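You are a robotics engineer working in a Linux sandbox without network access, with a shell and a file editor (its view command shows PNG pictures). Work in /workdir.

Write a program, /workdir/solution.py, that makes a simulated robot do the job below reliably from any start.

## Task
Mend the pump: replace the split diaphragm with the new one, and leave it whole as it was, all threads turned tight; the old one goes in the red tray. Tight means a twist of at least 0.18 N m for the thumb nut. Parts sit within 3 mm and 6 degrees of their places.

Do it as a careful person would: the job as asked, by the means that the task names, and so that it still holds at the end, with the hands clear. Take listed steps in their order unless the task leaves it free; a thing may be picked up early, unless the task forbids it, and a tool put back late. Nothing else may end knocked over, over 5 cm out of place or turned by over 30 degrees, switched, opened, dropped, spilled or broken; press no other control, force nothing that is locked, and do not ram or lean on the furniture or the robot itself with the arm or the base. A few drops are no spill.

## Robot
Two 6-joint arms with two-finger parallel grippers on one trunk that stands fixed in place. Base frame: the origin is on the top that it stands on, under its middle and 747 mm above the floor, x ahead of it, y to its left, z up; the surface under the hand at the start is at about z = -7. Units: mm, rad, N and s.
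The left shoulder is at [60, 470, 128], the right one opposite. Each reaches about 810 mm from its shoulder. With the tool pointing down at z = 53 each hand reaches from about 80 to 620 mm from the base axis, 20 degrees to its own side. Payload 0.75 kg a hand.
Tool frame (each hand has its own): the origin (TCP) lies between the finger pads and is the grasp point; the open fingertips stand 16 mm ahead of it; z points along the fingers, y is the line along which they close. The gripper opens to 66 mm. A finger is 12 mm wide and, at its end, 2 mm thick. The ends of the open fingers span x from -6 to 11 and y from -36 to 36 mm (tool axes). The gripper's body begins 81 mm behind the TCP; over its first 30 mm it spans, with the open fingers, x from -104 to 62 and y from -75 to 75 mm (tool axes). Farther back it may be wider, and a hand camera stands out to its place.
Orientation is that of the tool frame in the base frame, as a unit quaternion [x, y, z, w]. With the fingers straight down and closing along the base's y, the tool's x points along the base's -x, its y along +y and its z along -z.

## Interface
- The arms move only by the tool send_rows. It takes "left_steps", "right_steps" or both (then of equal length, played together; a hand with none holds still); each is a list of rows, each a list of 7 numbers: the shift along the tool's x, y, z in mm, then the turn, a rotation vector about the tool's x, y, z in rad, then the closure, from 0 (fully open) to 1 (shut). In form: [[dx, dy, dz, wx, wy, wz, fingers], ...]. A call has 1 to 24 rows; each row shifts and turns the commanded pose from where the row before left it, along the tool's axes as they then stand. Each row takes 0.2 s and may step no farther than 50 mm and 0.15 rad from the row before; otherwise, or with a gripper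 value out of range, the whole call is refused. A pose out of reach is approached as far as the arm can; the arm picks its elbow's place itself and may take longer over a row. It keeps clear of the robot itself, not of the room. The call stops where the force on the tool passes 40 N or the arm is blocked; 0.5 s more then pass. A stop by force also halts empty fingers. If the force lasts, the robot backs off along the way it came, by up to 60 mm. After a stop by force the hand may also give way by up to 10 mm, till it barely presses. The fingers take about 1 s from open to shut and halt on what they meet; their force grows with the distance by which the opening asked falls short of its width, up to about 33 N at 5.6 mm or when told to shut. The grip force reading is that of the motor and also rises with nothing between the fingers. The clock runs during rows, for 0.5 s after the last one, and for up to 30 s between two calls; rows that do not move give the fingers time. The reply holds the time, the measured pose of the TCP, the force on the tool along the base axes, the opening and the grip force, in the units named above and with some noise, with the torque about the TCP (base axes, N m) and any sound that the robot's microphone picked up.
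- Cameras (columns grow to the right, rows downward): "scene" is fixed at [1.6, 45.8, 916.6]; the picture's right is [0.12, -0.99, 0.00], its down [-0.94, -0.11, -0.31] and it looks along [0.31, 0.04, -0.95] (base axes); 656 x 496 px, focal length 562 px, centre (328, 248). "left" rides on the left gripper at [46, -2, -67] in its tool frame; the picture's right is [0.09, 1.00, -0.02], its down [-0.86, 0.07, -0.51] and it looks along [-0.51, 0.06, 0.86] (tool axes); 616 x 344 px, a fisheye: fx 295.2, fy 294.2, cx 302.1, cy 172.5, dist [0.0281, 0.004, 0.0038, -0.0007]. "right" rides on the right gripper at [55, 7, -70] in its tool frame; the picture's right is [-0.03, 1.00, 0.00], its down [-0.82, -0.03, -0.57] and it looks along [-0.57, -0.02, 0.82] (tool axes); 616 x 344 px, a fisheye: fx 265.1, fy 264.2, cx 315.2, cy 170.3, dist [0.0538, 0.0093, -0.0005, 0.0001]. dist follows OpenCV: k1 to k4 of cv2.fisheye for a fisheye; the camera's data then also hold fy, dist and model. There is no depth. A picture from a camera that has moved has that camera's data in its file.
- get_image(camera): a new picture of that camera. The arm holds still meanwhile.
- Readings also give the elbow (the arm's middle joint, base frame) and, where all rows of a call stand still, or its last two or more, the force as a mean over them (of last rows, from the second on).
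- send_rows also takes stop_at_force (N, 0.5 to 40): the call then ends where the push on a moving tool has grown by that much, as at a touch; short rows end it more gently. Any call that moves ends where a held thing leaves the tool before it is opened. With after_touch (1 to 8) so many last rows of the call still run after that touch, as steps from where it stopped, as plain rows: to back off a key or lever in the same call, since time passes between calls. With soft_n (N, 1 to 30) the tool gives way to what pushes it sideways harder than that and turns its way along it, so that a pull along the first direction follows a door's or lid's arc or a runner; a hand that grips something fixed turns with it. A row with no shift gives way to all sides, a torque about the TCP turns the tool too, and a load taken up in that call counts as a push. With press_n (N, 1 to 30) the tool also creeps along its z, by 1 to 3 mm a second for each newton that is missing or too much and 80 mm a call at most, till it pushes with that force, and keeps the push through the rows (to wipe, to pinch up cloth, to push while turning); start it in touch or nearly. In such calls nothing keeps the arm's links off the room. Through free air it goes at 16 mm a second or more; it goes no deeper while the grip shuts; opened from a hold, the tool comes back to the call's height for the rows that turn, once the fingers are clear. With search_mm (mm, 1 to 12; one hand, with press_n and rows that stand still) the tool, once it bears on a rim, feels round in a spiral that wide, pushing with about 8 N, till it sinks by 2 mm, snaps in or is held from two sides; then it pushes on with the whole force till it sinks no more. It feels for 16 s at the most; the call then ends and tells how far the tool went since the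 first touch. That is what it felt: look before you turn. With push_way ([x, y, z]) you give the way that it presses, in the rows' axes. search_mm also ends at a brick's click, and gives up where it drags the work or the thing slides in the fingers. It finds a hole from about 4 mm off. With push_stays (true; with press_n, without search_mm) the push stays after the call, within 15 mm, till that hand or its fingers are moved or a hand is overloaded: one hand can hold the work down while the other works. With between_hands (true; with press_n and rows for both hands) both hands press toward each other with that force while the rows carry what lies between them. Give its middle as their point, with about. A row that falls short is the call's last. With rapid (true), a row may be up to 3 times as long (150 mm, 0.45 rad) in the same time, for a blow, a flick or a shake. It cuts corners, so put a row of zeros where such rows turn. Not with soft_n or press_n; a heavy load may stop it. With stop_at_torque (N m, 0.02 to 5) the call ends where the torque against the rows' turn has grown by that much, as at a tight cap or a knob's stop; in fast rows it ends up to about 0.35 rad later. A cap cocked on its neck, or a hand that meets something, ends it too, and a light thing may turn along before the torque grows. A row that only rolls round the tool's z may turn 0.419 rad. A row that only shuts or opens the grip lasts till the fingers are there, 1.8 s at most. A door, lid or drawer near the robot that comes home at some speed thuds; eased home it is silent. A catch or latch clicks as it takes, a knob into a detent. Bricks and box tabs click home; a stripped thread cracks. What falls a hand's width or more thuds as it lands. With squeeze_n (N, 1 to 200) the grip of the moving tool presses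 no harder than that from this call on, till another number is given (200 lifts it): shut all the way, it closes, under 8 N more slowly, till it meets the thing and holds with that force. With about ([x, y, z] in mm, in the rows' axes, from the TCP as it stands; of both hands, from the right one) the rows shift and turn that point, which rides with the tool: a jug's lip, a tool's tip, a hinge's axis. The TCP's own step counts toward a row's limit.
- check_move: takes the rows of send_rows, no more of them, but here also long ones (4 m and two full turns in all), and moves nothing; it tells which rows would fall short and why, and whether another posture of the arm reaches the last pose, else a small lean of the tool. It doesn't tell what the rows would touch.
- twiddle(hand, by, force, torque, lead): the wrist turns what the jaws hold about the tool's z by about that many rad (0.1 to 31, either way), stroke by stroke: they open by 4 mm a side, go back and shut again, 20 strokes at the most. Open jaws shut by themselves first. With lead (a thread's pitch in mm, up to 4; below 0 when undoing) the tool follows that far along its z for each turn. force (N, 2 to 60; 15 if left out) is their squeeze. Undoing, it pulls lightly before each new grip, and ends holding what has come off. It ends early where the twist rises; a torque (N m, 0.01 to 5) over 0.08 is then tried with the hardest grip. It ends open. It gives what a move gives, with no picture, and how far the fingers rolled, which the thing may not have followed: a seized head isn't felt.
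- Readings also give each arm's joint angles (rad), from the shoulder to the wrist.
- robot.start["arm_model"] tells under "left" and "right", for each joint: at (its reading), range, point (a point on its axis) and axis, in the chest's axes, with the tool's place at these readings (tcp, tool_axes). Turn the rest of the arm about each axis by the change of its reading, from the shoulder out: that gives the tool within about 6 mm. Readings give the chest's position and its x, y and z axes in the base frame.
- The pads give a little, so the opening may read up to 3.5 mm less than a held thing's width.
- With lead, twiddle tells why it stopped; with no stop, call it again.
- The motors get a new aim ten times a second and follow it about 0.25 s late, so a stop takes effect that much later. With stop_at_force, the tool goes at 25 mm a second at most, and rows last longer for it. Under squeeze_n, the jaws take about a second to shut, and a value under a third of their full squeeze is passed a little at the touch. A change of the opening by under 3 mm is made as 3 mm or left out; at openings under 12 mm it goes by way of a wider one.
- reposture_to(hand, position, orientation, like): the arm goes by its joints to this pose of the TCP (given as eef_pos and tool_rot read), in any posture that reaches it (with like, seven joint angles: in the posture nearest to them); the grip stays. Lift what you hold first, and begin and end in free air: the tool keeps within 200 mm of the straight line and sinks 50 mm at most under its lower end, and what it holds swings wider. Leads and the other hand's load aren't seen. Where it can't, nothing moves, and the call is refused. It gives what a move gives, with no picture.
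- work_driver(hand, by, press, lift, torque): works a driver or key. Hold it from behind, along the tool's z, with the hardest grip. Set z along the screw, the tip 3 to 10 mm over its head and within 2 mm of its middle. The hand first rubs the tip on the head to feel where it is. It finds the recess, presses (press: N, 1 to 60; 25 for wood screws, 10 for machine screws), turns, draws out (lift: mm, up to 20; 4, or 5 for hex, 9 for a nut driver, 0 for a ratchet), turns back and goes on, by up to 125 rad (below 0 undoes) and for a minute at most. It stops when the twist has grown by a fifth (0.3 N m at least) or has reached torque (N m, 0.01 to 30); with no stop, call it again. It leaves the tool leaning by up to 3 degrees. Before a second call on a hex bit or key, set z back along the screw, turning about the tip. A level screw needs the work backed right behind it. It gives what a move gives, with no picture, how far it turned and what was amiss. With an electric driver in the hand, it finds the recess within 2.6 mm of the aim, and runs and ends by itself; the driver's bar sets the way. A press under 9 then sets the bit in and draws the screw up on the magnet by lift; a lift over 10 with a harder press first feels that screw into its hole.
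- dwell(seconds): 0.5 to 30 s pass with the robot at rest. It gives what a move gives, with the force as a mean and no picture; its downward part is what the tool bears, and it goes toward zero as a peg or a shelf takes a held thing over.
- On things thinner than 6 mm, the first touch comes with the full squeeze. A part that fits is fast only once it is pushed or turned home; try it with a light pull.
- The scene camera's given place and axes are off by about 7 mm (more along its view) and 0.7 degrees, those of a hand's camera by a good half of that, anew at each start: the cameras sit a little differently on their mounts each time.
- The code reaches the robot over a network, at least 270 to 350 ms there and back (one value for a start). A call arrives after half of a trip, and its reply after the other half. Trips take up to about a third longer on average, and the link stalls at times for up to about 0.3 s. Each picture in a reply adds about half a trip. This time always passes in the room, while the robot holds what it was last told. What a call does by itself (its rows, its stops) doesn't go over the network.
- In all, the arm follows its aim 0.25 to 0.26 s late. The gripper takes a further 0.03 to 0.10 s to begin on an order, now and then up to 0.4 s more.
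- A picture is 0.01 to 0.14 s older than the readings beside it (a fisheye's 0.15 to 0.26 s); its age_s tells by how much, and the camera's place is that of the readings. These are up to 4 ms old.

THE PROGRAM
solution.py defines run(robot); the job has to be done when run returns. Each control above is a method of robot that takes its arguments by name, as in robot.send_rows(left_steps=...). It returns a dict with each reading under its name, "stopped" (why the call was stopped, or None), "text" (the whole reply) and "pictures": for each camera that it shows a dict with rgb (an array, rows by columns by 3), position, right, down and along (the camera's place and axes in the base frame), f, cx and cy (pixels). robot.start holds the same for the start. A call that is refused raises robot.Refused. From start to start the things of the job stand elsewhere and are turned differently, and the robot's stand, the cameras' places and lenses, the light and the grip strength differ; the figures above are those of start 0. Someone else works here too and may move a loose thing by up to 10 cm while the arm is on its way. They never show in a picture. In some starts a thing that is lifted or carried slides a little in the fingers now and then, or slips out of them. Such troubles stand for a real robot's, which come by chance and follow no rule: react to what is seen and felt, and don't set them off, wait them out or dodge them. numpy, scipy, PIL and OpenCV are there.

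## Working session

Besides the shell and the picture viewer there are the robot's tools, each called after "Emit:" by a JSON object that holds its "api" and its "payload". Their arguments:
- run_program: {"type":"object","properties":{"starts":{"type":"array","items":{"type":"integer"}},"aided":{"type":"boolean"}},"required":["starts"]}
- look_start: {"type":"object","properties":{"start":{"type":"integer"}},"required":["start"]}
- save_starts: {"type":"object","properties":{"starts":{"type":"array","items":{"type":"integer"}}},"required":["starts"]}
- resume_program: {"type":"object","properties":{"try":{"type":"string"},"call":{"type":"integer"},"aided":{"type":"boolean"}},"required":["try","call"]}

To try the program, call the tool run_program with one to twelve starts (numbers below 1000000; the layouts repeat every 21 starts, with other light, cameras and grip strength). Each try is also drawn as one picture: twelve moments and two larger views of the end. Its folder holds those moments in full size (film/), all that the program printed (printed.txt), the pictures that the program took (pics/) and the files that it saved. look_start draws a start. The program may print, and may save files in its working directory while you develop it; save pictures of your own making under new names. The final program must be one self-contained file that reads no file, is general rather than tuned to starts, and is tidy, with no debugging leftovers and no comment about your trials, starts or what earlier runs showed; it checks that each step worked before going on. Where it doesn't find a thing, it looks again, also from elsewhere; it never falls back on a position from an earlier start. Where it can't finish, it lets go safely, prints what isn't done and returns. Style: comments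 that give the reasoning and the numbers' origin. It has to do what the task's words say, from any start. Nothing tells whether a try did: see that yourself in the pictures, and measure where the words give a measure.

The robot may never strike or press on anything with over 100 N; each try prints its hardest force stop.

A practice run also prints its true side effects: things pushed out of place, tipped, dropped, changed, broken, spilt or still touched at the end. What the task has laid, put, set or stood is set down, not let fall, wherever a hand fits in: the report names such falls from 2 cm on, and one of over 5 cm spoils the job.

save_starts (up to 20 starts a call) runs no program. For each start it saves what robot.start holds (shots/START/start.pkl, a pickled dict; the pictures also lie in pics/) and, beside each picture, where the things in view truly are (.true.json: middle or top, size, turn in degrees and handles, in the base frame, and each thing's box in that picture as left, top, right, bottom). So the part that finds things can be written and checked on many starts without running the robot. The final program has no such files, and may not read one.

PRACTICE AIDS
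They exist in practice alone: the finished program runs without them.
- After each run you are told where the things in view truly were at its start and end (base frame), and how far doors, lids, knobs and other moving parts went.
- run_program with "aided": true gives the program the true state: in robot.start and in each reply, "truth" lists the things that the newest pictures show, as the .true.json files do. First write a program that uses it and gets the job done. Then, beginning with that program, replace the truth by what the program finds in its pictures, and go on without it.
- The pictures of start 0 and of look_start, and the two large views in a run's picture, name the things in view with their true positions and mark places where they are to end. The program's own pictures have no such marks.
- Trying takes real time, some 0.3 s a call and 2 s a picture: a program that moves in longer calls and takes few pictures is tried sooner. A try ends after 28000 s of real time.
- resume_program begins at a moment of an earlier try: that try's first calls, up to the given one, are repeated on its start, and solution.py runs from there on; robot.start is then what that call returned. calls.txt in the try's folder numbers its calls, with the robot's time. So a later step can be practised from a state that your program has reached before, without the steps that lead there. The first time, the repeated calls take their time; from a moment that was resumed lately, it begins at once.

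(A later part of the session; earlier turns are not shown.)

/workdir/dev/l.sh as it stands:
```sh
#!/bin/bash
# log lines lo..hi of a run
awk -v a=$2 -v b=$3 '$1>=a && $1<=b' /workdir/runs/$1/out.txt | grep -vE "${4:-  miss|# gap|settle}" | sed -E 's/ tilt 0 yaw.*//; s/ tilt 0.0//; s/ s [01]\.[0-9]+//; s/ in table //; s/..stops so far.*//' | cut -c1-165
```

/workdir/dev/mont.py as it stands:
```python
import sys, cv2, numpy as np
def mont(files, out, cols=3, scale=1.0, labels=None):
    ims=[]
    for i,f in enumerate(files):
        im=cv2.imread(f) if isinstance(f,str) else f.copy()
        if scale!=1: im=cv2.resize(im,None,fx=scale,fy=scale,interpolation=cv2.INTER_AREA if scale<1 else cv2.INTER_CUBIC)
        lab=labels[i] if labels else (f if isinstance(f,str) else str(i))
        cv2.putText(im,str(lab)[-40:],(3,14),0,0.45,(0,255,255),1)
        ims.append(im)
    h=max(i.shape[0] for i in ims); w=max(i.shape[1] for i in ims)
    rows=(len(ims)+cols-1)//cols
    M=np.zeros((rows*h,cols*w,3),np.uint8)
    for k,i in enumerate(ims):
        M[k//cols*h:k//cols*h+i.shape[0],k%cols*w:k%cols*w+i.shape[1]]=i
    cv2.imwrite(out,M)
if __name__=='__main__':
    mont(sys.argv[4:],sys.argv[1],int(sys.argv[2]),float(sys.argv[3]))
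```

Emit:
{"api": "run_program", "payload": {"starts": [639,640,641,642,643,644,645,646,647,648,649,650], "aided": false}}

```text
start 639: the program ran to its end; ended at 2115 s after 1011 calls; force stops 0; side effects: none; picture: runs/064_start639/film.png
truly, at the start (base frame, mm): air pump middle [159.0, 75.0, 36.0], turned -80.0 degrees; pump cover middle [160.0, 69.0, 36.0], turned -80.0 degrees; new diaphragm middle [195.0, 264.0, 18.0], turned 99.0 degrees; thumb nut middle [147.0, 140.0, 69.0], turned -80.0 degrees; thumb nut middle [172.0, -2.0, 70.0], turned -153.0 degrees; scrap top [257.0, -109.0, 1.0], turned 35.0 degrees; air pump leaflet middle [468.0, 150.0, 130.0], turned -78.0 degrees; red tray middle [257.0, -109.0, 8.0], turned 35.0 degrees; spares board middle [210.0, 258.0, 2.0], turned -104.0 degrees; orange towel middle [297.0, 515.0, 19.0], its own corners [[204.0, 517.0, -2.0], [252.0, 430.0, -2.0], [322.0, 397.0, 0.0], [383.0, 597.0, -2.0]], 23% lying open; teal t-shirt middle [367.0, -463.0, 32.0], its own corners (two of the hem, then the upper outer ends) [[397.0, -521.0, -1.0], [346.0, -474.0, -1.0], [370.0, -357.0, -1.0], [405.0, -436.0, -2.0]], the middle of its top edge [388.0, -446.0, 74.0], 17% lying open
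truly, at the end (base frame, mm): air pump middle [153.0, 89.0, 36.0], turned -82.0 degrees; pump cover middle [153.0, 84.0, 36.0], turned -82.0 degrees; thumb nut middle [144.0, 154.0, 69.0], turned 32.0 degrees; thumb nut middle [164.0, 11.0, 69.0], turned 124.0 degrees; split diaphragm middle [253.0, -113.0, 13.0], turned 110.0 degrees; scrap top [257.0, -109.0, 1.0], turned 35.0 degrees; orange towel middle [297.0, 515.0, 19.0], its own corners [[204.0, 517.0, -2.0], [252.0, 430.0, -2.0], [322.0, 397.0, 0.0], [383.0, 597.0, -2.0]], 23% lying open; teal t-shirt middle [367.0, -463.0, 32.0], its own corners (two of the hem, then the upper outer ends) [[397.0, -521.0, -1.0], [346.0, -474.0, -1.0], [370.0, -357.0, -1.0], [405.0, -436.0, -2.0]], the middle of its top edge [388.0, -446.0, 74.0], 17% lying open; spares board middle [210.0, 258.0, 2.0], turned -104.0 degrees
465 the keeper has skidded off its seat
607 the keeper does not go over its pins
748 the keeper does not go over its pins
The pump is mended, both nuts are tight, and the old diaphragm is in the tray.

start 640: the program ran to its end; ended at 1670 s after 771 calls; force stops 0; side effects: none; picture: runs/064_start640/film.png
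truly, at the start (base frame, mm): 
truly, at the end (base frame, mm): air pump middle [235.0, 135.0, 29.0], turned -96.0 degrees; pump cover middle [235.0, 130.0, 29.0], turned -96.0 degrees; thumb nut middle [241.0, 194.0, 58.0], turned -70.0 degrees; thumb nut middle [228.0, 66.0, 59.0], turned -14.0 degrees; split diaphragm middle [301.0, -105.0, 10.0], turned -56.0 degrees; scrap top [303.0, -105.0, -1.0], turned -119.0 degrees; teal t-shirt middle [320.0, -399.0, 30.0], its own corners (two of the hem, then the upper outer ends) [[334.0, -462.0, -4.0], [296.0, -404.0, -4.0], [349.0, -296.0, -4.0], [363.0, -381.0, -4.0]], the middle of its top edge [344.0, -387.0, 72.0], 17% lying open; orange towel middle [496.0, 566.0, 16.0], its own corners [[406.0, 591.0, -4.0], [432.0, 495.0, -4.0], [491.0, 445.0, -2.0], [600.0, 624.0, -4.0]], 23% lying open; temple leaflet middle [209.0, -944.0, 128.0], turned -100.0 degrees; sponge filter leaflet middle [411.0, -979.0, 128.0], turned -100.0 degrees
The pump is mended, both nuts are tight, and the old diaphragm is in the tray.

start 641: the program ran to its end; ended at 1635 s after 734 calls; force stops 0; side effects: none; picture: runs/064_start641/film.png
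truly, at the start (base frame, mm): 
truly, at the end (base frame, mm): 
The pump is mended, both nuts are tight, and the old diaphragm is in the tray.

start 642: the program ran to its end; ended at 2307 s after 884 calls; force stops 0; side effects: none; picture: runs/064_start642/film.png
truly, at the start (base frame, mm): air pump middle [269.0, 51.0, 38.0], turned -11.0 degrees; pump cover middle [275.0, 49.0, 38.0], turned -11.0 degrees; new diaphragm middle [265.0, 330.0, 20.0], turned -111.0 degrees; thumb nut middle [204.0, 63.0, 71.0], turned -11.0 degrees; thumb nut middle [346.0, 36.0, 72.0], turned -167.0 degrees; scrap top [237.0, -82.0, 4.0], turned -74.0 degrees; red tray middle [237.0, -82.0, 11.0], turned -74.0 degrees; air pump leaflet middle [488.0, 203.0, 132.0], turned -94.0 degrees; spares board middle [275.0, 359.0, 4.0], turned -115.0 degrees; teal t-shirt middle [324.0, -380.0, 35.0], its own corners (two of the hem, then the upper outer ends) [[346.0, -441.0, 1.0], [301.0, -389.0, 1.0], [340.0, -275.0, 1.0], [364.0, -358.0, 1.0]], the middle of its top edge [346.0, -366.0, 76.0], 17% lying open
truly, at the end (base frame, mm): air pump middle [199.0, 68.0, 38.0], turned 159.0 degrees; magnet arm middle [226.0, 253.0, 7.0], turned 59.0 degrees; pump cover middle [385.0, 350.0, 26.0], turned -120.0 degrees; new diaphragm middle [265.0, 330.0, 20.0], turned -111.0 degrees; arm keeper middle [68.0, -72.0, 7.0], turned 106.0 degrees; thumb nut middle [123.0, -46.0, 7.0], turned -8.0 degrees; thumb nut middle [158.0, 221.0, 7.0], turned -172.0 degrees; split diaphragm middle [218.0, -58.0, 16.0], turned -177.0 degrees; scrap top [238.0, -87.0, 4.0], turned -75.0 degrees; orange towel middle [375.0, 599.0, 21.0], its own corners [[283.0, 612.0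, 1.0], [321.0, 521.0, 0.0], [386.0, 479.0, 2.0], [470.0, 669.0, 0.0]], 23% lying open; teal t-shirt middle [324.0, -380.0, 35.0], its own corners (two of the hem, then the upper outer ends) [[346.0, -441.0, 1.0], [301.0, -389.0, 1.0], [340.0, -275.0, 1.0], [364.0, -358.0, 1.0]], the middle of its top edge [346.0, -366.0, 76.0], 17% lying open; spares board middle [275.0, 359.0, 4.0], turned -115.0 degrees; temple leaflet middle [285.0, -935.0, 132.0], turned -92.0 degrees
493 the tray is nowhere to be seen
590 the tray is nowhere to be seen
687 the tray is nowhere to be seen
784 the tray is nowhere to be seen
882 the tray is nowhere to be seen
Could not put the old diaphragm in the tray: the tray is nowhere to be seen.
Not done: put the old diaphragm in the tray; fit the new diaphragm; fit the lever; fit the keeper; fit the cover; screw the near nut tight; screw the far nut tight; put the pump back

start 643: the program ran to its end; ended at 1716 s after 731 calls; force stops 0; side effects: none; picture: runs/064_start643/film.png
truly, at the start (base frame, mm): air pump middle [211.0, 103.0, 35.0], turned -76.0 degrees; pump cover middle [212.0, 98.0, 35.0], turned -76.0 degrees; new diaphragm middle [310.0, 295.0, 19.0], turned 6.0 degrees; thumb nut middle [196.0, 163.0, 67.0], turned 70.0 degrees; thumb nut middle [228.0, 33.0, 66.0], turned -76.0 degrees; scrap top [300.0, -113.0, 3.0], turned 20.0 degrees; spares board middle [304.0, 318.0, 4.0], turned -105.0 degrees; red tray middle [300.0, -113.0, 10.0], turned 20.0 degrees; air pump leaflet middle [517.0, -23.0, 132.0], turned -96.0 degrees; orange towel middle [403.0, 545.0, 20.0], its own corners [[311.0, 561.0, 0.0], [346.0, 468.0, 0.0], [410.0, 424.0, 2.0], [500.0, 613.0, 0.0]], 23% lying open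; teal t-shirt middle [325.0, -433.0, 34.0], its own corners (two of the hem, then the upper outer ends) [[345.0, -494.0, 1.0], [301.0, -440.0, 1.0], [343.0, -328.0, 1.0], [365.0, -411.0, 0.0]], the middle of its top edge [347.0, -418.0, 76.0], 17% lying open
truly, at the end (base frame, mm): air pump middle [211.0, 110.0, 35.0], turned -79.0 degrees; pump cover middle [214.0, 105.0, 35.0], turned -79.0 degrees; thumb nut middle [200.0, 170.0, 66.0], turned -48.0 degrees; thumb nut middle [225.0, 39.0, 66.0], turned -15.0 degrees; split diaphragm middle [310.0, -99.0, 14.0], turned -56.0 degrees; scrap top [300.0, -112.0, 3.0], turned 20.0 degrees; teal t-shirt middle [325.0, -433.0, 34.0], its own corners (two of the hem, then the upper outer ends) [[345.0, -494.0, 1.0], [301.0, -440.0, 1.0], [343.0, -328.0, 1.0], [365.0, -411.0, 0.0]], the middle of its top edge [347.0, -418.0, 76.0], 17% lying open; orange towel middle [403.0, 545.0, 20.0], its own corners [[311.0, 561.0, 0.0], [346.0, 468.0, 0.0], [410.0, 424.0, 2.0], [500.0, 613.0, 0.0]], 23% lying open; spares board middle [304.0, 318.0, 4.0], turned -105.0 degrees; temple leaflet middle [270.0, -986.0, 132.0], turned -94.0 degrees
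The pump is mended, both nuts are tight, and the old diaphragm is in the tray.

start 644: the program ran to its end; ended at 1644 s after 772 calls; force stops 0; side effects: none; picture: runs/064_start644/film.png
truly, at the start (base frame, mm): air pump middle [226.0, 153.0, 36.0], turned -14.0 degrees; pump cover middle [232.0, 151.0, 37.0], turned -14.0 degrees; new diaphragm middle [317.0, 283.0, 11.0], turned 115.0 degrees; thumb nut middle [165.0, 169.0, 70.0], turned 167.0 degrees; thumb nut middle [299.0, 134.0, 70.0], turned 175.0 degrees; scrap top [301.0, -56.0, 4.0], turned -102.0 degrees; red tray middle [301.0, -56.0, 10.0], turned -102.0 degrees; air pump leaflet middle [491.0, 198.0, 133.0], turned -86.0 degrees; spares board middle [198.0, 357.0, 4.0], turned -141.0 degrees; teal t-shirt middle [316.0, -387.0, 35.0], its own corners (two of the hem, then the upper outer ends) [[339.0, -448.0, 1.0], [293.0, -396.0, 1.0], [329.0, -282.0, 1.0], [355.0, -364.0, 1.0]], the middle of its top edge [338.0, -372.0, 77.0], 17% lying open; orange towel middle [343.0, 593.0, 21.0], its own corners [[250.0, 604.0, 1.0], [290.0, 513.0, 1.0], [357.0, 473.0, 3.0], [437.0, 666.0, 1.0]], 23% lying open
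truly, at the end (base frame, mm): air pump middle [223.0, 160.0, 36.0], turned -17.0 degrees; pump cover middle [229.0, 159.0, 37.0], turned -16.0 degrees; thumb nut middle [162.0, 178.0, 69.0], turned 26.0 degrees; thumb nut middle [295.0, 138.0, 69.0], turned 23.0 degrees; split diaphragm middle [309.0, -54.0, 15.0], turned 7.0 degrees; scrap top [301.0, -56.0, 4.0], turned -102.0 degrees; orange towel middle [343.0, 593.0, 21.0], its own corners [[250.0, 604.0, 1.0], [290.0, 513.0, 1.0], [357.0, 473.0, 3.0], [437.0, 666.0, 1.0]], 23% lying open; teal t-shirt middle [316.0, -387.0, 35.0], its own corners (two of the hem, then the upper outer ends) [[339.0, -448.0, 1.0], [293.0, -396.0, 1.0], [329.0, -282.0, 1.0], [355.0, -364.0, 1.0]], the middle of its top edge [338.0, -372.0, 77.0], 17% lying open; spares board middle [198.0, 357.0, 4.0], turned -141.0 degrees; temple leaflet middle [290.0, -943.0, 133.0], turned -91.0 degrees
354 the new diaphragm has moved
452 the keeper has skidded off its seat
556 the left arm has run into something
The pump is mended, both nuts are tight, and the old diaphragm is in the tray.

start 645: the program ran to its end; ended at 1663 s after 794 calls; force stops 0; side effects: none; picture: runs/064_start645/film.png
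truly, at the start (base frame, mm): 
truly, at the end (base frame, mm): 
The pump is mended, both nuts are tight, and the old diaphragm is in the tray.

start 646: the program ran to its end; ended at 1493 s after 660 calls; force stops 0; side effects: none; picture: runs/064_start646/film.png
truly, at the start (base frame, mm): air pump middle [266.0, 65.0, 30.0], turned -95.0 degrees; pump cover middle [266.0, 59.0, 30.0], turned -95.0 degrees; new diaphragm middle [143.0, 303.0, 5.0], turned 42.0 degrees; thumb nut middle [272.0, 128.0, 62.0], turned -95.0 degrees; thumb nut middle [260.0, -11.0, 62.0], turned -95.0 degrees; scrap top [353.0, -90.0, -3.0], turned -84.0 degrees; air pump leaflet middle [507.0, 96.0, 126.0], turned -88.0 degrees; red tray middle [353.0, -90.0, 3.0], turned -84.0 degrees; spares board middle [248.0, 372.0, -3.0], turned -142.0 degrees; teal t-shirt middle [445.0, -371.0, 28.0], its own corners (two of the hem, then the upper outer ends) [[479.0, -426.0, -6.0], [424.0, -384.0, -6.0], [438.0, -265.0, -6.0], [479.0, -341.0, -6.0]], the middle of its top edge [463.0, -352.0, 70.0], 17% lying open
truly, at the end (base frame, mm): air pump middle [263.0, 68.0, 30.0], turned -97.0 degrees; pump cover middle [261.0, 64.0, 30.0], turned -97.0 degrees; thumb nut middle [271.0, 131.0, 62.0], turned 171.0 degrees; thumb nut middle [254.0, -7.0, 62.0], turned -172.0 degrees; split diaphragm middle [354.0, -95.0, 8.0], turned -160.0 degrees; scrap top [353.0, -90.0, -3.0], turned -84.0 degrees; orange towel middle [291.0, 598.0, 14.0], its own corners [[198.0, 591.0, -6.0], [254.0, 509.0, -6.0], [327.0, 482.0, -4.0], [370.0, 686.0, -6.0]], 23% lying open; spares board middle [248.0, 372.0, -3.0], turned -142.0 degrees; teal t-shirt middle [445.0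, -371.0, 28.0], its own corners (two of the hem, then the upper outer ends) [[479.0, -426.0, -6.0], [424.0, -384.0, -6.0], [438.0, -265.0, -6.0], [479.0, -341.0, -6.0]], the middle of its top edge [463.0, -352.0, 70.0], 17% lying open
The pump is mended, both nuts are tight, and the old diaphragm is in the tray.

start 647: the program ran to its end; ended at 1599 s after 735 calls; force stops 0; side effects: none; picture: runs/064_start647/film.png
truly, at the start (base frame, mm): air pump middle [215.0, 65.0, 35.0], turned -72.0 degrees; pump cover middle [217.0, 59.0, 36.0], turned -72.0 degrees; new diaphragm middle [314.0, 370.0, 9.0], turned -102.0 degrees; thumb nut middle [195.0, 126.0, 68.0], turned -72.0 degrees; thumb nut middle [239.0, -8.0, 69.0], turned -131.0 degrees; scrap top [356.0, -137.0, 1.0], turned -80.0 degrees; red tray middle [356.0, -137.0, 8.0], turned -80.0 degrees; spares board middle [251.0, 265.0, 2.0], turned -19.0 degrees; air pump leaflet middle [548.0, 44.0, 130.0], turned -96.0 degrees; orange towel middle [402.0, 548.0, 19.0], its own corners [[308.0, 553.0, -1.0], [354.0, 465.0, -2.0], [422.0, 429.0, 0.0], [491.0, 626.0, -2.0]], 23% lying open; teal t-shirt middle [432.0, -433.0, 33.0], its own corners (two of the hem, then the upper outer ends) [[458.0, -492.0, -1.0], [409.0, -443.0, -1.0], [438.0, -327.0, -1.0], [470.0, -407.0, -1.0]], the middle of its top edge [453.0, -416.0, 74.0], 17% lying open
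truly, at the end (base frame, mm): air pump middle [211.0, 73.0, 35.0], turned -72.0 degrees; pump cover middle [213.0, 68.0, 35.0], turned -72.0 degrees; thumb nut middle [191.0, 134.0, 68.0], turned 165.0 degrees; thumb nut middle [235.0, -1.0, 68.0], turned 55.0 degrees; split diaphragm middle [359.0, -130.0, 13.0], turned 114.0 degrees; scrap top [355.0, -137.0, 1.0], turned -80.0 degrees; orange towel middle [402.0, 548.0, 19.0], its own corners [[308.0, 553.0, -1.0], [354.0, 465.0, -2.0], [422.0, 429.0, 0.0], [491.0, 626.0, -2.0]], 23% lying open; teal t-shirt middle [432.0, -433.0, 33.0], its own corners (two of the hem, then the upper outer ends) [[458.0, -492.0, -1.0], [409.0, -443.0, -1.0], [438.0, -327.0, -1.0], [470.0, -407.0, -1.0]], the middle of its top edge [453.0, -416.0, 74.0], 17% lying open; spares board middle [251.0, 265.0, 2.0], turned -19.0 degrees
The pump is mended, both nuts are tight, and the old diaphragm is in the tray.

start 648: the program ran to its end; ended at 1490 s after 664 calls; force stops 0; side effects: none; picture: runs/064_start648/film.png
truly, at the start (base frame, mm): 
truly, at the end (base frame, mm): 
The pump is mended, both nuts are tight, and the old diaphragm is in the tray.

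start 649: the program ran to its end; ended at 1549 s after 720 calls; force stops 0; side effects: none; picture: runs/064_start649/film.png
truly, at the start (base frame, mm): air pump middle [223.0, 130.0, 33.0], turned -80.0 degrees; pump cover middle [224.0, 124.0, 34.0], turned -80.0 degrees; new diaphragm middle [404.0, 409.0, 8.0], turned -175.0 degrees; thumb nut middle [212.0, 191.0, 65.0], turned -80.0 degrees; thumb nut middle [236.0, 57.0, 66.0], turned -25.0 degrees; scrap top [262.0, -49.0, 1.0], turned -93.0 degrees; red tray middle [262.0, -49.0, 8.0], turned -93.0 degrees; air pump leaflet middle [542.0, 182.0, 130.0], turned -98.0 degrees; spares board middle [241.0, 409.0, 1.0], turned 45.0 degrees; teal t-shirt middle [292.0, -340.0, 32.0], its own corners (two of the hem, then the upper outer ends) [[310.0, -403.0, -2.0], [269.0, -347.0, -2.0], [315.0, -236.0, -1.0], [334.0, -320.0, -2.0]], the middle of its top edge [315.0, -327.0, 74.0], 17% lying open
truly, at the end (base frame, mm): air pump middle [217.0, 139.0, 33.0], turned -81.0 degrees; pump cover middle [217.0, 134.0, 34.0], turned -81.0 degrees; thumb nut middle [207.0, 201.0, 65.0], turned 154.0 degrees; thumb nut middle [228.0, 66.0, 65.0], turned -10.0 degrees; split diaphragm middle [256.0, -49.0, 12.0], turned -125.0 degrees; scrap top [262.0, -50.0, 1.0], turned -93.0 degrees; orange towel middle [409.0, 634.0, 18.0], its own corners [[317.0, 653.0, -2.0], [349.0, 559.0, -2.0], [411.0, 513.0, 0.0], [508.0, 697.0, -2.0]], 23% lying open; spares board middle [241.0, 409.0, 1.0], turned 45.0 degrees; teal t-shirt middle [292.0, -340.0, 32.0], its own corners (two of the hem, then the upper outer ends) [[310.0, -403.0, -2.0], [269.0, -347.0, -2.0], [315.0, -236.0, -1.0], [334.0, -320.0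, -2.0]], the middle of its top edge [315.0, -327.0, 74.0], 17% lying open; temple leaflet middle [216.0, -891.0, 130.0], turned -96.0 degrees; sponge filter leaflet middle [420.0, -914.0, 130.0], turned -96.0 degrees
The pump is mended, both nuts are tight, and the old diaphragm is in the tray.

start 650: the program ran to its end; ended at 1599 s after 690 calls; force stops 0; side effects: none; picture: runs/064_start650/film.png
truly, at the start (base frame, mm): air pump middle [297.0, 82.0, 31.0], turned -139.0 degrees; pump cover middle [293.0, 78.0, 32.0], turned -139.0 degrees; new diaphragm middle [341.0, 201.0, 7.0], turned -129.0 degrees; thumb nut middle [344.0, 123.0, 63.0], turned -139.0 degrees; thumb nut middle [241.0, 33.0, 63.0], turned -139.0 degrees; scrap top [289.0, -102.0, -1.0], turned -70.0 degrees; red tray middle [289.0, -102.0, 6.0], turned -70.0 degrees; spares board middle [226.0, 303.0, 0.0], turned -37.0 degrees; air pump leaflet middle [513.0, 49.0, 128.0], turned -83.0 degrees; teal t-shirt middle [402.0, -430.0, 30.0], its own corners (two of the hem, then the upper outer ends) [[434.0, -487.0, -3.0], [381.0, -442.0, -3.0], [400.0, -324.0, -3.0], [438.0, -401.0, -4.0]], the middle of its top edge [422.0, -412.0, 72.0], 17% lying open; orange towel middle [291.0, 544.0, 17.0], its own corners [[198.0, 542.0, -4.0], [250.0, 458.0, -4.0], [321.0, 427.0, -2.0], [373.0, 629.0, -4.0]], 23% lying open
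truly, at the end (base frame, mm): air pump middle [292.0, 88.0, 31.0], turned -132.0 degrees; pump cover middle [287.0, 83.0, 32.0], turned -131.0 degrees; thumb nut middle [334.0, 134.0, 63.0], turned -129.0 degrees; thumb nut middle [243.0, 33.0, 63.0], turned -28.0 degrees; split diaphragm middle [299.0, -115.0, 11.0], turned -172.0 degrees; scrap top [289.0, -103.0, -1.0], turned -70.0 degrees; teal t-shirt middle [402.0, -430.0, 30.0], its own corners (two of the hem, then the upper outer ends) [[434.0, -487.0, -3.0], [381.0, -442.0, -3.0], [400.0, -324.0, -3.0], [438.0, -401.0, -4.0]], the middle of its top edge [422.0, -412.0, 72.0], 17% lying open; spares board middle [226.0, 303.0, 0.0], turned -37.0 degrees
The pump is mended, both nuts are tight, and the old diaphragm is in the tray.
```

```bash
cd /workdir && grep -E "## STEP" runs/064_start642/out.txt | tail -3; bash dev/l.sh 064_start642 345 420 | head -120
```

```text
334 ## STEP 7 take the lever out t 769.7 cpu 76
357 ## STEP 8 take the old diaphragm out t 822.0 cpu 77
383 ## STEP 9 put the old diaphragm in the tray t 894.5 cpu 92
345 801.3s l move<lift 8 [202.4  67.7  69.2] F [ 1.2 -2.6 -3.3] Mz -0.01 w 16.3   
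346    see lever 0.97 |u| 1.0 at [199.7  68.7  51. ] yaw 159.7 tilt 0.1 in left [ 2.8  0.  17.9] 
346    see pump 0.97 |u| 0.2 at [191.6  72.2  -0.4] yaw 159.7 
347 804.1s l move<draw_clear 7 [203.   68.8 105.6] F [-0.2  1.3 -3.9] Mz -0.01 w 16.3   
349 809.4s l go<set_down 18 [223.7 254.1 100.8] F [ 4.7 -5.7 -2.1] Mz 0.04 w 16.3   
350    see lever 0.64 |u| 2.3 at [225.2 256.3  82.1] yaw 59.6 tilt 0.3 in left [ 2.8  0.  18.3] 
350    see lever 0.93 |u| 0.9 at [225.2 256.2  81.2] yaw 59.6 tilt 1.1 in left [ 2.7  0.1 19.2] 
350 # place [224.  258.   -0.4] 0.0
351 812.9s l move<set_down 10 [222.2 253.7  24.8] F [ 1.9 -0.9  2. ] Mz 0.05 w 16.3   
352 814.7s l sink<touch_down 5 [220.6 254.7  19. ] F [-0.2  0.6  1.7] Mz 0.0 w 16.3   
353 816.5s l sink<touch_down 5 [220.7 254.5  18.7] F [-0.4  1.2 11.6] Mz -0.04 w 16.3   
353 # ground -0.01
354 818.4s l press<set_down 5 [220.5 254.6  18.8] F [-0.1  0.8 -0.2] Mz -0.07 w 16.3   
355 819.8s l open<set_down 2 [220.5 254.7  18.8] F [ 2.9 -1.7 -1.2] Mz -0.02 w 32.3   
356 822.0s l move<back_off 7 [220.4 255.2  63. ] F [-0.1 -0.9 -3.1] Mz -0.01 w 32.3   
357    see lever 0.91 |u| 0.6 at [222.  257.2  -0.6] yaw 60.0 
357 ## STEP 8 take the old diaphragm out t 822.0 cpu 77
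357 # team old diaphragm right 34.15 25.6 0 0.55 0.8 [-35.1 -12.8  12.8]
357 # team old diaphragm right 34.15 25.6 0 0.55 0.8 [-35.1 -12.8  12.8]
358 836.7s l open<reach_for 2 [220. 255.  63.] F [ 1.2 -2.9 -2.9] Mz -0.01 w 0.0   
359 842.4s l go<reach_for 24 [239.  200.4  67.6] F [-6.8  6.3 -1.6] Mz 0.05 w 0.0   
360 848.0s l go<reach_for 24 [265.7 127.3  74.2] F [-7.5  5.9  0.3] Mz 0.07 w 0.0   
361 849.7s l go<reach_for 4 [267.8 118.1  75. ] F [-3.3  2.   0.3] Mz -0.18 w 0.0   
362    see pump 0.83 |u| 2.0 at [191.2  72.5  -0.4] yaw 159.7 
363 852.3s l move<reach_for 6 [245.6  93.4  44. ] F [ 4.  -2.6  1.2] Mz -0.18 w 0.0   
364    see pump 0.68 |u| 0.8 at [191.2  72.5  -0.4] yaw 159.7 
364    see pump 0.67 |u| 0.6 at [191.3  72.6  -0.4] yaw 159.8 
365 857.0s l move<reach_for 6 [234.4  81.5  28.3] F [ 4.2 -2.9  2.1] Mz -0.18 w 0.0   
366 858.8s l move<hold_for 5 [233.5  82.   24.7] F [-1.8  2.4  4.1] Mz 0.0 w 0.0   
367 860.7s l press<hold_for 5 [233.8  81.4  24.5] F [ 2.9 -1.1 21.1] Mz -0.28 w 0.0   
368 862.1s r open<reach_for 2 [ 254.8 -581.3  218.4] F [ 2.4 -3.  -0.2] Mz 0.02 w 22.1 hold 20.5  
369 867.8s r go<reach_for 24 [180.   30.3 284.5] F [ -2.3 -15.1  -7.5] Mz -0.13 w 22.1 hold 18.8  
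370 870.6s r go<reach_for 10 [162.6  48.5  98.4] F [-0.3  2.9  1.4] Mz -0.06 w 22.1 hold 20.0  
371    see pump 0.82 |u| 1.1 at [191.2  72.4  -0.5] yaw 159.7 
372 873.2s r move<reach_for 6 [184.7  62.6  66.9] F [ -1.1 -10.3  -1. ] Mz 0.15 w 22.1 hold 19.7  
373    see pump 0.80 |u| 2.3 at [191.3  72.8  -0.6] yaw 159.6 
374 875.8s r move<reach_for 6 [195.5  68.1  53.9] F [ -1.4 -12.6  -0.1] Mz 0.08 w 22.1 hold 20.4  
378 884.9s r open<pinch 2 [196.9  67.7  53.5] F [-0.4  3.   8.3] Mz 0.0 w 4.8 hold 19.4  
379 887.1s r move<lift 7 [195.9  66.9  64.6] F [ 1.  -1.4 -4. ] Mz 0.05 w 4.8 hold 18.3  ['heard: pop']
380    see old diaphragm 1.18 |u| 1.8 at [198.7  68.6  34.4] yaw 24.3 tilt 0.3 in right [13.   0.1 27.4] 
381 890.3s r move<draw_clear 9 [194.3  68.1 115.2] F [ 0.1  0.9 -3.2] Mz 0.01 w 4.8 hold 18.9  
382 892.1s l press<back_off 5 [234.   80.9  24.6] F [-0.3  0.   0.1] Mz 0.1 w 0.0   
383 894.5s l move<back_off 8 [263.8 111.5  64.5] F [ 5.  -3.7 -2.3] Mz -0.13 w 0.0   
383 ## STEP 9 put the old diaphragm in the tray t 894.5 cpu 92
384 899.8s l go<rest 22 [262.8 584.6 223.5] F [ 4.5  1.6 -0.4] Mz 0.02 w 0.0   
385 902.6s r go<views 9 [211.4  82.5 130. ] F [1.5 5.6 2. ] Mz 0.0 w 4.8   
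387 907.3s r go<views 14 [ 53.6 -88.  156.3] F [-0.1  4.2 -1. ] Mz 0.02 w 4.8   
389 911.0s r go<set_down 11 [217.3 -58.2 120. ] F [0.1 3.9 2.8] Mz -0.12 w 4.8   
390    see old diaphragm 1.49 |u| 1.0 at [219.5 -55.3  89.5] yaw 48.0 tilt 0.2 in right [13.   0.  27.8] 
391 914.6s r move<set_down 11 [217.6 -57.7  40. ] F [0.6 1.7 2.9] Mz -0.13 w 4.8   
392 916.5s r sink<touch_down 5 [216.8 -58.5  35.1] F [ 0.5 -1.6  2.5] Mz -0.02 w 4.8   
393 918.4s r sink<touch_down 5 [216.4 -58.4  34.9] F [-0.1  1.   2.3] Mz -0.05 w 4.8   
393 # ground 0.93
394 920.2s r press<set_down 5 [216.1 -58.1  34.7] F [ 1.1  4.5 -0.5] Mz 0.08 w 4.8   
395 921.6s r open<set_down 2 [216.4 -57.8  34.8] F [ 2.9  3.6 -2.3] Mz 0.11 w 21.8   
396 924.0s r move<back_off 7 [201.4 -74.9  73.8] F [2.6 7.1 0.1] Mz -0.11 w 21.8   
397    see old diaphragm 1.40 |u| 1.0 at [218.4 -55.    3.3] yaw 48.3 
398 926.4s r open<looks_at 2 [200.4 -75.   73.7] F [ 2.4  6.2 -1.6] Mz 0.04 w 65.3   
399 929.3s r go<views 10 [190.1 -54.5 155.5] F [-2.2 -5.6 -0.6] Mz -0.03 w 65.3   
401 933.9s r go<views 14 [222.4 -24.8 205.7] F [1.9 2.2 2.1] Mz 0.06 w 65.3   
403 940.6s r go<rest 24 [ 264.3 -588.6  293.2] F [ 5.3 -1.6  2.7] Mz -0.02 w 65.3   
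404 942.5s r go<rest 5 [ 260.  -585.5  214.5] F [ 6.4 -4.6  4.3] Mz -0.01 w 65.3   
406 946.3s l open<looks_at 2 [262.2 585.8 223.6] F [3.6 1.7 0.6] Mz -0.03 w 65.6   
407 950.5s l go<views 16 [206.4 131.7 148.6] F [-3.3  8.9 -4.1] Mz 0.02 w 65.6   
409 955.2s l go<views 14 [187.4 130.1 201.1] F [ 0.2 -1.2 -3.3] Mz -0.01 w 65.6   
411 960.0s l go<rest 15 [258.  577.7 234.4] F [4.3 1.6 0.2] Mz 0.03 w 65.6   
412 966.0s r go<views 24 [ 162.9 -111.6  155. ] F [2.8 9.5 1.5] Mz -0.03 w 65.3   
413 967.4s r go<views 3 [ 186.1 -136.9  149.9] F [1.1 8.  1.4] Mz -0.03 w 65.3   
415 970.9s r go<views 8 [206.5 -84.7 205.4] F [-0.8 -2.8 -1.1] Mz -0.05 w 65.3   
417 977.5s r go<rest 24 [ 259.4 -578.9  234.8] F [ 6.5 -2.   4.3] Mz -0.01 w 65.3   
418 978.6s r go<rest 1 [ 259.4 -578.9  234.7] F [ 6.2 -4.2  4.8] Mz 0.02 w 65.3   
419 983.1s l go<views 18 [203.4 304.  154.3] F [-1.6 -0.1  0.7] Mz 0.04 w 65.6   
```

```bash
cd /workdir && cat src/45_search.py
```

```text
# ---------------------------------------------------------------- finding things by their colours

CELL = 2.0                                                  # mm, of maps of the table


def grid(low, high):
    return np.stack(np.meshgrid(*(np.arange(a, b, CELL) for a, b in zip(low, high)), indexing="ij"), -1)


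GROUND = grid((-184, -420), (620, 660))                     # all that the hands can reach


def tint_of(rgb):
    """Brightness and colour relative to the table's."""
    return np.log((rgb + DARK) / (np.array(PAINT["table"]) + DARK)) @ OPPONENT.T


class Plan:
    """A picture laid out as a map of the table, less what the arms and known things hide."""

    def __init__(self, world, picture, ignore=()):
        self.world, self.picture, self.view = world, picture, inv(world.camera(picture))
        uv = np.stack(np.meshgrid(*(np.arange(1.5, n, 4) for n in picture.size)), -1)
        pixels = uv.reshape(-1, 2)
        rays = picture.rays(pixels)
        depth = trace([world.in_view(picture, name) for name in world.things if name not in ignore], rays)[0]
        depth = np.minimum(depth, 3000) * (picture.inside(pixels) & ~world.hidden_by_arms(picture)(pixels, 2000 * rays))
        self.depth = cv2.resize(depth.reshape(uv.shape[:2]).astype(np.float32), tuple(picture.size),
                                interpolation=cv2.INTER_NEAREST)
        self.rgb = cv2.GaussianBlur(picture.rgb, (0, 0), 0.8)
        self.light = self.find_light(GROUND[::4, ::4])

    def find_light(self, places):
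        """A map of how bare table looks. Most of the ground between the arms is that, and the light
        changes only slowly from place to place, so what departs from its surroundings is left out."""
        colours, seen = self.flat(self.rgb + 1, places)
        between = seen & (places[..., 0] < 450) & (abs(places[..., 1] - 80) < 420)
        some = colours[between] if between.any() else colours.reshape(-1, 3)
        light = typical = np.median(some[some.sum(1) >= np.percentile(some.sum(1), 25)], 0)
        for _ in range(6):
            off = (tint_of(colours) - tint_of(light)) / [0.35, 0.12, 0.12]
            weight = seen * np.exp(-(off ** 2).sum(2))
            sums = cv2.GaussianBlur(np.dstack([weight[..., None] * colours, weight]), (0, 0), 5)
            light = (sums[..., :3] + 0.02 * typical) / (sums[..., 3:] + 0.02)
        return cv2.resize(np.float32(light), GROUND.shape[1::-1])

    def tint(self, places, height=0.0):
        """How places so high over the table differ from bare table, and whether the camera sees them."""
        colours, seen = self.flat(self.rgb, places, height)
        return tint_of(colours * PAINT["table"] / sample(self.light, (places - GROUND[0, 0])[..., ::-1] / CELL)), seen

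    def flat(self, image, places, height=0.0):
        """An image's values at places so high over the table, and whether the camera sees them."""
        X = carry(self.view, np.dstack([places, np.full(places.shape[:2], self.world.table + height)]))
        uv = np.clip(self.picture.project(X), -9, 999)
        return sample(image, uv), sample(self.depth, uv) > np.linalg.norm(X, axis=2) + 12

    def evidence(self, mark, places):
        """Two maps: how much each place looks like a mark's paint, and how little like its surroundings."""
        tint, seen = self.tint(places, mark[6])
        wanted = tint_of(COLOURS[int(mark[7])])
        weights = np.array([0.5 if np.hypot(*wanted[1:]) > 0.3 else 1.0, 1, 1])   # a colour outlasts glare
        along = np.maximum(tint * weights @ unit(wanted * weights), 0)
        purity = along / (np.linalg.norm(tint * weights, axis=2) + 1e-6)
        like = np.minimum(along / np.linalg.norm(wanted * weights) / 0.8, 1) * purity ** 4
        gaudy = np.clip(np.linalg.norm(tint[..., 1:], axis=2) - 0.6, 0, 0.5)       # dark folds of a cloth
        return like * seen, np.where(seen, np.maximum(like, gaudy), 0.5), seen

    def filled(self, mark, T):
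        """The shares of a mark at T that are seen to have its paint, and seen not to."""
        inside = grid(-0.8 * np.array(mark[3:5]), 0.8 * np.array(mark[3:5]))
        like, _, seen = self.evidence(mark, inside @ T[:2, :2].T + T[:2, 3])
        return (like > 0.5).mean(), (seen & (like <= 0.5)).mean()

    def search(self, marks, headings, centre, radius, least, skip):
        """The likeliest poses for a thing: each mark's paint inside it, and none in a ring round it."""
        cells = int(max(np.hypot(abs(m[1]) + m[3], abs(m[2]) + m[4]) + 45 for m in marks) / CELL)
        places = grid(*np.clip([np.add(centre, way * (radius + CELL * cells)) for way in (-1, 1)],
                               GROUND[0, 0], GROUND[-1, -1]))
        around = CELL * np.mgrid[-cells:cells + 1, -cells:cells + 1, :1].reshape(3, -1).T
        scores = np.zeros((len(headings),) + places.shape[:2], np.float32)
        for mark in marks:
            like, unlike, _ = np.float32(self.evidence(mark, places))
            side = 3 + 0.5 * (mark[6] - mark[5])             # seen at a slant, its side shows too
            for score, yaw in zip(scores, headings):
                out = Shape([[*mark[:5], -999, 999, 0, 0]]).distance(carry(at(yaw=-yaw), around))
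                for image, area in ((like, out < 0), (-unlike, (out > side) & (out < side + 6))):
                    score += cv2.filter2D(image, -1, area.reshape(2 * cells + 1, -1) / area.sum()) / len(marks)
        # At the map's rim any dark patch that it cuts off looks like a small thing.
        best = np.pad(scores.max(0)[12:-12, 12:-12], 12) * (np.linalg.norm(places - centre, axis=2) < radius)
        for T in skip:
            best[np.linalg.norm(places - T[:2, 3], axis=2) < 20] = 0
        for _ in range(3):
            cell = np.unravel_index(best.argmax(), best.shape)
            if best[cell] < least:
                return
            yaw = headings[scores[:, cell[0], cell[1]].argmax()]
            log("search", best[cell], places[cell], np.degrees(yaw))  #DEV
            yield at(*places[cell], 0, yaw)
            best[np.linalg.norm(places - places[cell], axis=2) < 25] = 0

    def far_edge(self):
        """Where the wall rises: along the longest straight end of bare table, or else beyond the map."""
        cluttered, seen = self.cluttered()
        ends = np.pad(GROUND[1:-7][(seen & ~cluttered)[:-8] & cluttered[1:-7] & cluttered[8:]], ((0, 0), (0, 1)))
        lines = [at(x, yaw=yaw) for x in range(500, 700, 4) for yaw in np.arange(-0.3, 0.3, 0.02)]
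        lengths = [CELL * (abs(carry(inv(T), ends)[:, 0]) < 4).sum() for T in lines]
        return lines[np.argmax(lengths)] if max(lengths) > 120 else at(GROUND[-1, 0, 0])

    def cluttered(self):
        """Where the ground is seen not to be bare table, and where it is seen at all."""
        tint, seen = self.tint(GROUND)
        return seen & ((np.linalg.norm(tint[..., 1:], axis=2) > 0.22) | (tint[..., 0] < -0.7)), seen
```

```bash
cd /workdir && ls runs/064_start642/ov | sed -n 1,3p; python3 dev/mont.py view/a.jpg 3 0.45 runs/064_start642/ov/{0386,0388,0390,0397,0400,0402,0414,0416}.jpg; grep -E "# search" runs/064_start642/out.txt | head -20
```

```text
0004.jpg
0006.jpg
0008.jpg
4 # search 0.42 [296. -54.] -126.0
4 # search 0.42 [182.   4.] -110.0
4 # search 0.42 [296. -54.] -126.0
4 # search 0.73 [284. 380.] -90.0
6 # search 0.26 [302.  -4.] -134.0
6 # search 0.25 [284.  24.] -162.0
8 # search 0.26 [200. -10.] -86.0
8 # search 0.26 [174.  -6.] -110.0
8 # search 0.24 [230.   2.] -58.0
11 # search 0.42 [182.   4.] -110.0
11 # search 0.4 [270.  54.] -190.0
11 # search 0.4 [218. 132.] -102.0
13 # search 0.29 [284.  22.] -162.0
13 # search 0.29 [302.  -6.] -134.0
15 # search 0.26 [200.  -8.] -86.0
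15 # search 0.25 [172.  -6.] -110.0
15 # search 0.24 [230.   2.] -58.0
19 # search 0.44 [266.  48.] -186.0
37 # search 0.47 [294. -54.] -126.0
37 # search 0.54 [220. -56.] -102.0
```

View /workdir/view/a.jpg

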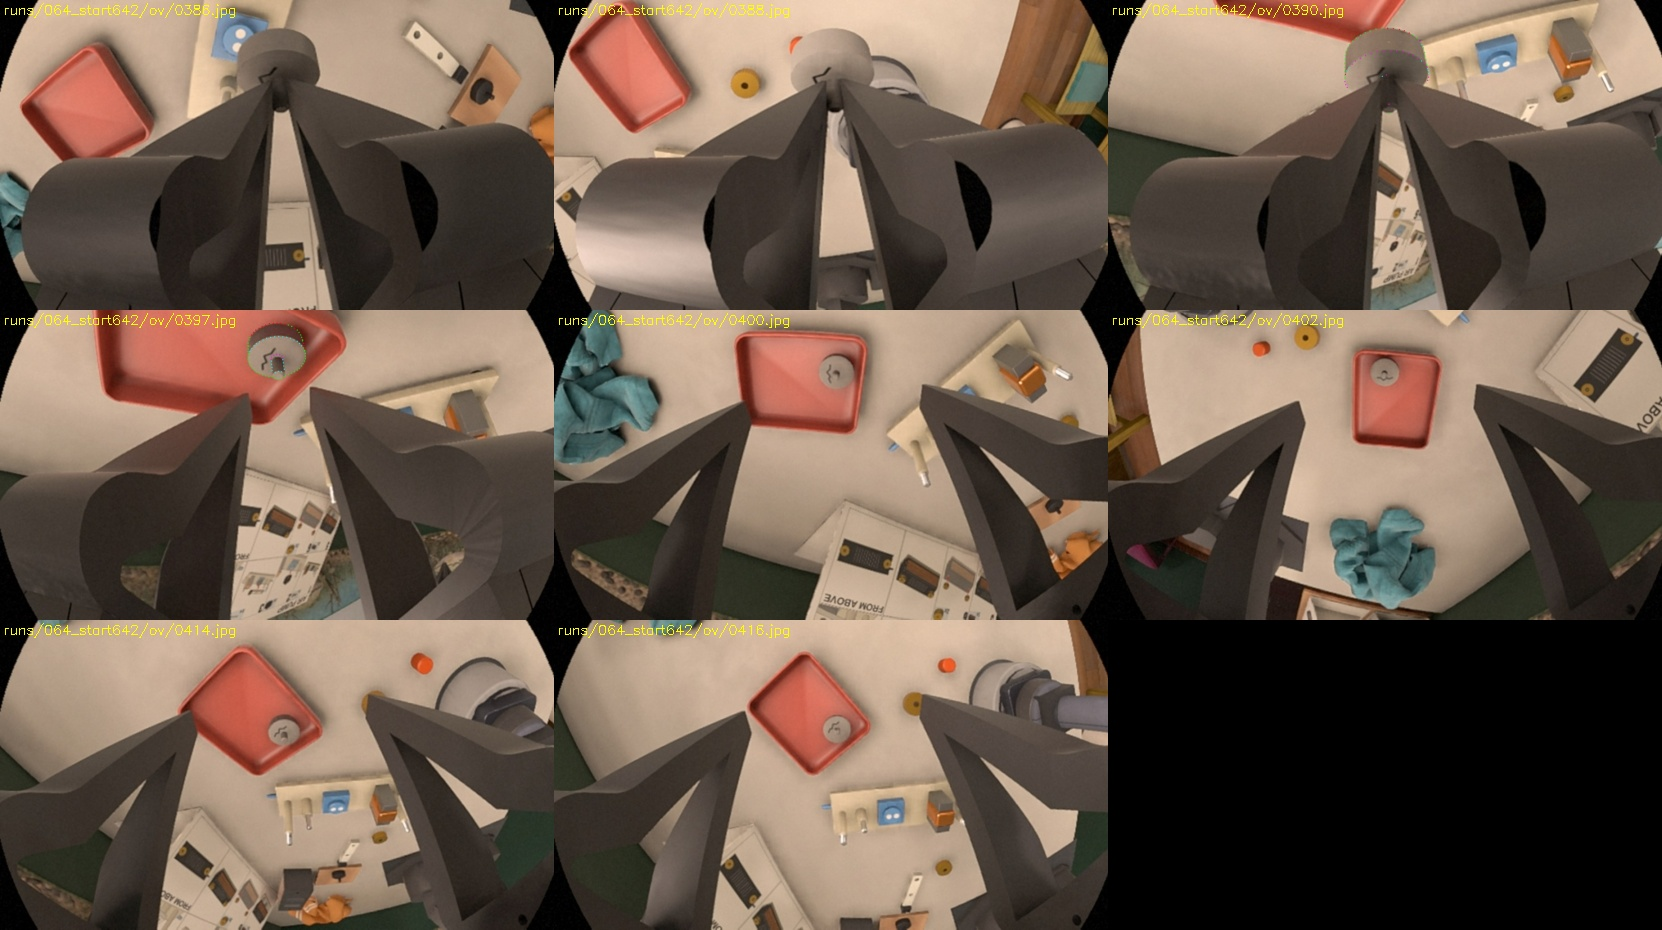

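View /workdir/runs/064_start642/ov/0405.jpg

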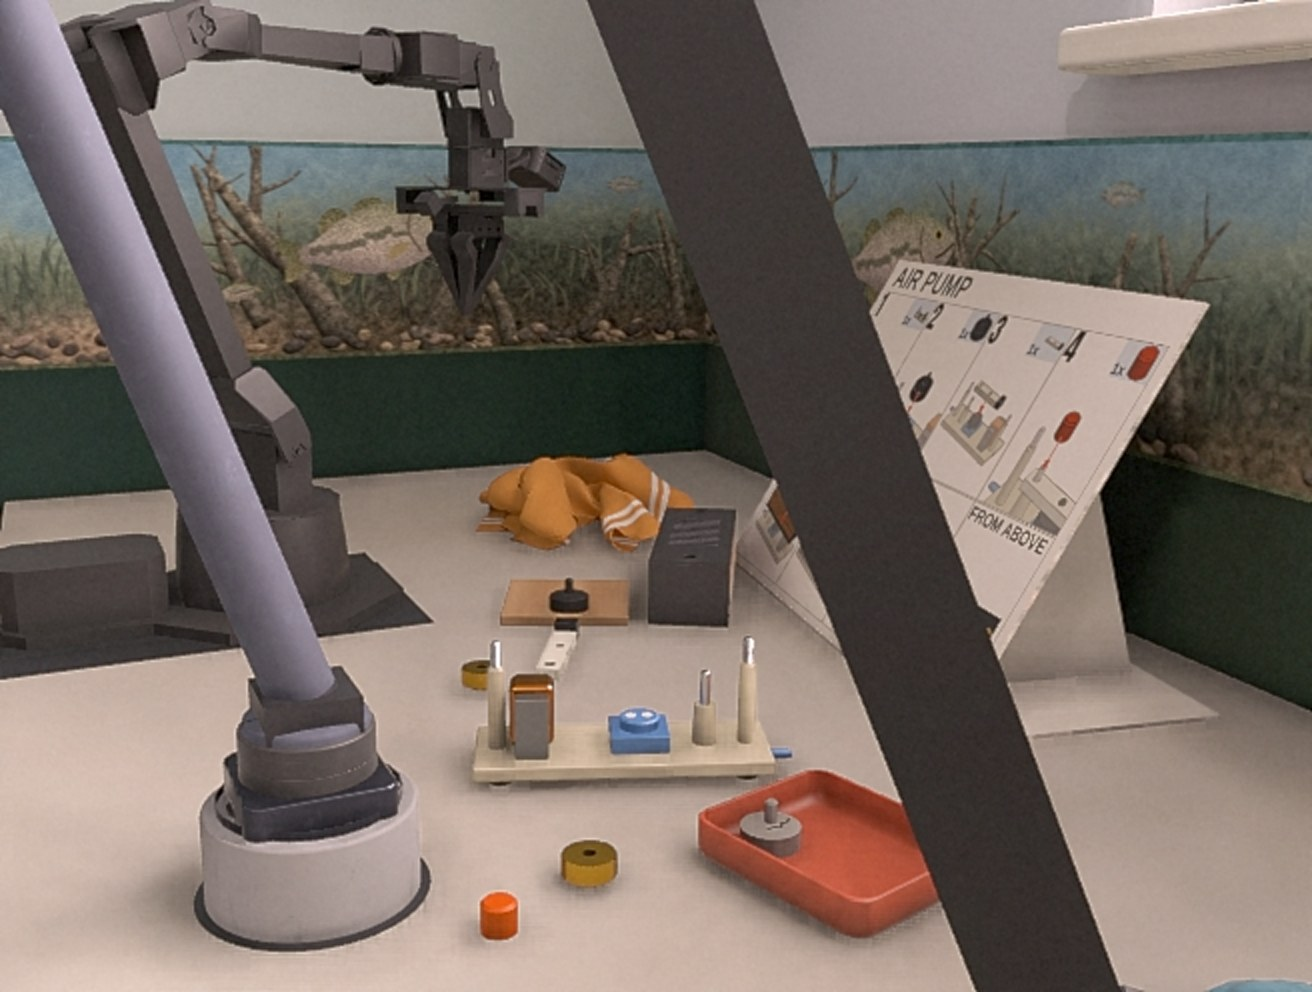

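```bash
cd /workdir && cat dev/lib2.py; sed -n 1,40p src/20_shape.py; grep -n "OPPONENT\|DARK =" src/*.py | head
```

```text
import sys,glob; sys.path.insert(0,'/workdir/dev')
from mont import mont
for f in sorted(glob.glob('/workdir/src/*.py'))+['/workdir/dev/hooks.py']: exec(compile(open(f).read(),f,'exec'))
np.set_printoptions(precision=2,suppress=True,linewidth=200)
SHOW=set()
def log(k,*a):
    if k in SHOW: print('  #',k,*[round(float(x),2) if isinstance(x,(float,np.floating)) else x for x in a if not isinstance(x,Picture)])
def load(f):
    out=[]; f=open(f,'rb')
    while True:
        try: out.append(pickle.load(f))
        except Exception: return out
def views(run,lo=0,hi=1e9,which='after'):
    d=glob.glob(f'/workdir/runs/{run}*')[0] if not os.path.exists(f'/workdir/runs/{run}') else f'/workdir/runs/{run}'; out={}; p=None
    L=load(d+'/log.pkl'); files=iter(sorted((f for f in glob.glob(d+'/pics/*.png') if not os.path.basename(f).startswith('000_')),key=lambda f:int(os.path.basename(f).split('_')[0]))[-sum(x[0]=='get_image' for x in L):])
    for n,kw,r in L:
        if n=='get_image':
            c=kw['camera']; p=None; file=next(files); assert file.endswith(c+'.png')
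            if lo<=r['n']<=hi:
                r['pictures'][c]['rgb']=cv2.imread(file)[...,::-1]
                p=out[r['n']]=Picture(r,c); p.truth=r.get('truth'); p.n=r['n']; p.fits=[]
        elif n=='note' and p is not None:
            for k in ('before','after'):
                if k in kw: setattr(p,k,kw[k])
    for p in out.values():
        p.w=world_from(getattr(p,which,p.before))
        p.joints={k:a.q for k,a in p.w.arms.items()}
    return out
def draw(p,w=None,names=None):
    w=w or p.w; p.fits=[]; N=list(w.things); sc=[w.in_view(p,n) for n in N]
    for n in names or [n for n in N if n not in('stand','leaflet')]:
        try: e=visible_edges(p,sc,N.index(n),w.hidden_by_arms(p)); p.fits.append(dict(e,sup=np.ones(len(e['uv']))))
        except Exception: pass
    return overlay(p)
def ck(run,i):
    n,i,d,v=pickle.load(open(f'/workdir/runs/{run}/ck_{i}.pkl','rb')); job=Job.__new__(Job); vars(job).update(v); job.world=world_from(d); job.hands=list(job.world.arms.values()); return job
def things(w):
    for n in w.things: T=w.pose(n); print(' ',n,w.things[n].parent,T[:3,3].round(1),np.degrees(heading(T)).round())
# ---------------------------------------------------------------- shapes and their edges

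DARK = 18.0       # added to grey levels before ratios are taken, so that grain in black stays small
# Rough colours as the cameras show them; only the direction of a contrast is used.
PAINT = {"table": (165, 160, 148), "cover": (62, 60, 58), "vent": (105, 103, 100),
         "wood": (150, 105, 62), "brass": (170, 128, 42), "hole": (35, 32, 28),
         "cream": (150, 143, 125), "white": (195, 192, 178), "worn": (108, 104, 98), "blue": (48, 85, 125), "red": (150, 45, 42),
         "rubber": (32, 31, 31), "steel": (135, 135, 135), "copper": (150, 80, 42),
         "iron": (72, 70, 70), "black": (12, 12, 12)}
COLOURS = np.array(list(PAINT.values()), float)
# Brightness and two colour differences; the latter count more as shadows leave them alone.
OPPONENT = np.array([[1 / 3, 1 / 3, 1 / 3], [1.2, -1.2, 0], [0.6, 0.6, -1.2]], np.float32)


def box(x0, x1, y0, y1, z0, z1, paint, edges=True):
    return [0, (x0 + x1) / 2, (y0 + y1) / 2, (x1 - x0) / 2, (y1 - y0) / 2, z0, z1,
            list(PAINT).index(paint), edges]


def disc(x, y, radius, z0, z1, paint, edges=True):
    return [1, x, y, radius, radius, z0, z1, list(PAINT).index(paint), edges]


class Shape:
    """A rigid part made of upright boxes and cylinders."""

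    def __init__(self, solids, step=2.0):
        self.solids, self.step = np.array(solids, float), step

    def outline(self, eye):
        """Points on all edges and contours as seen from eye: places, tangents, edge numbers."""
        runs = []

        def line(a, b):
            a, b = np.array(a), np.array(b)
            length = np.linalg.norm(b - a)
            if length > 2:
                n = int(np.clip(length / self.step, 2, 24))
                t = (np.arange(n)[:, None] + 0.7) / (n + 0.4)
                runs.append((a + t * (b - a), np.tile((b - a) / length, (n, 1))))
src/20_shape.py:3:DARK = 18.0       # added to grey levels before ratios are taken, so that grain in black stays small
src/20_shape.py:12:OPPONENT = np.array([[1 / 3, 1 / 3, 1 / 3], [1.2, -1.2, 0], [0.6, 0.6, -1.2]], np.float32)
src/20_shape.py:128:        return np.log(COLOURS[paint] * np.where(face, 0.75, 1.0)[:, None] + DARK) @ OPPONENT.T
src/20_shape.py:145:    step = (slope / sample(mean, uv)) @ OPPONENT.T
src/45_search.py:16:    return np.log((rgb + DARK) / (np.array(PAINT["table"]) + DARK)) @ OPPONENT.T
```

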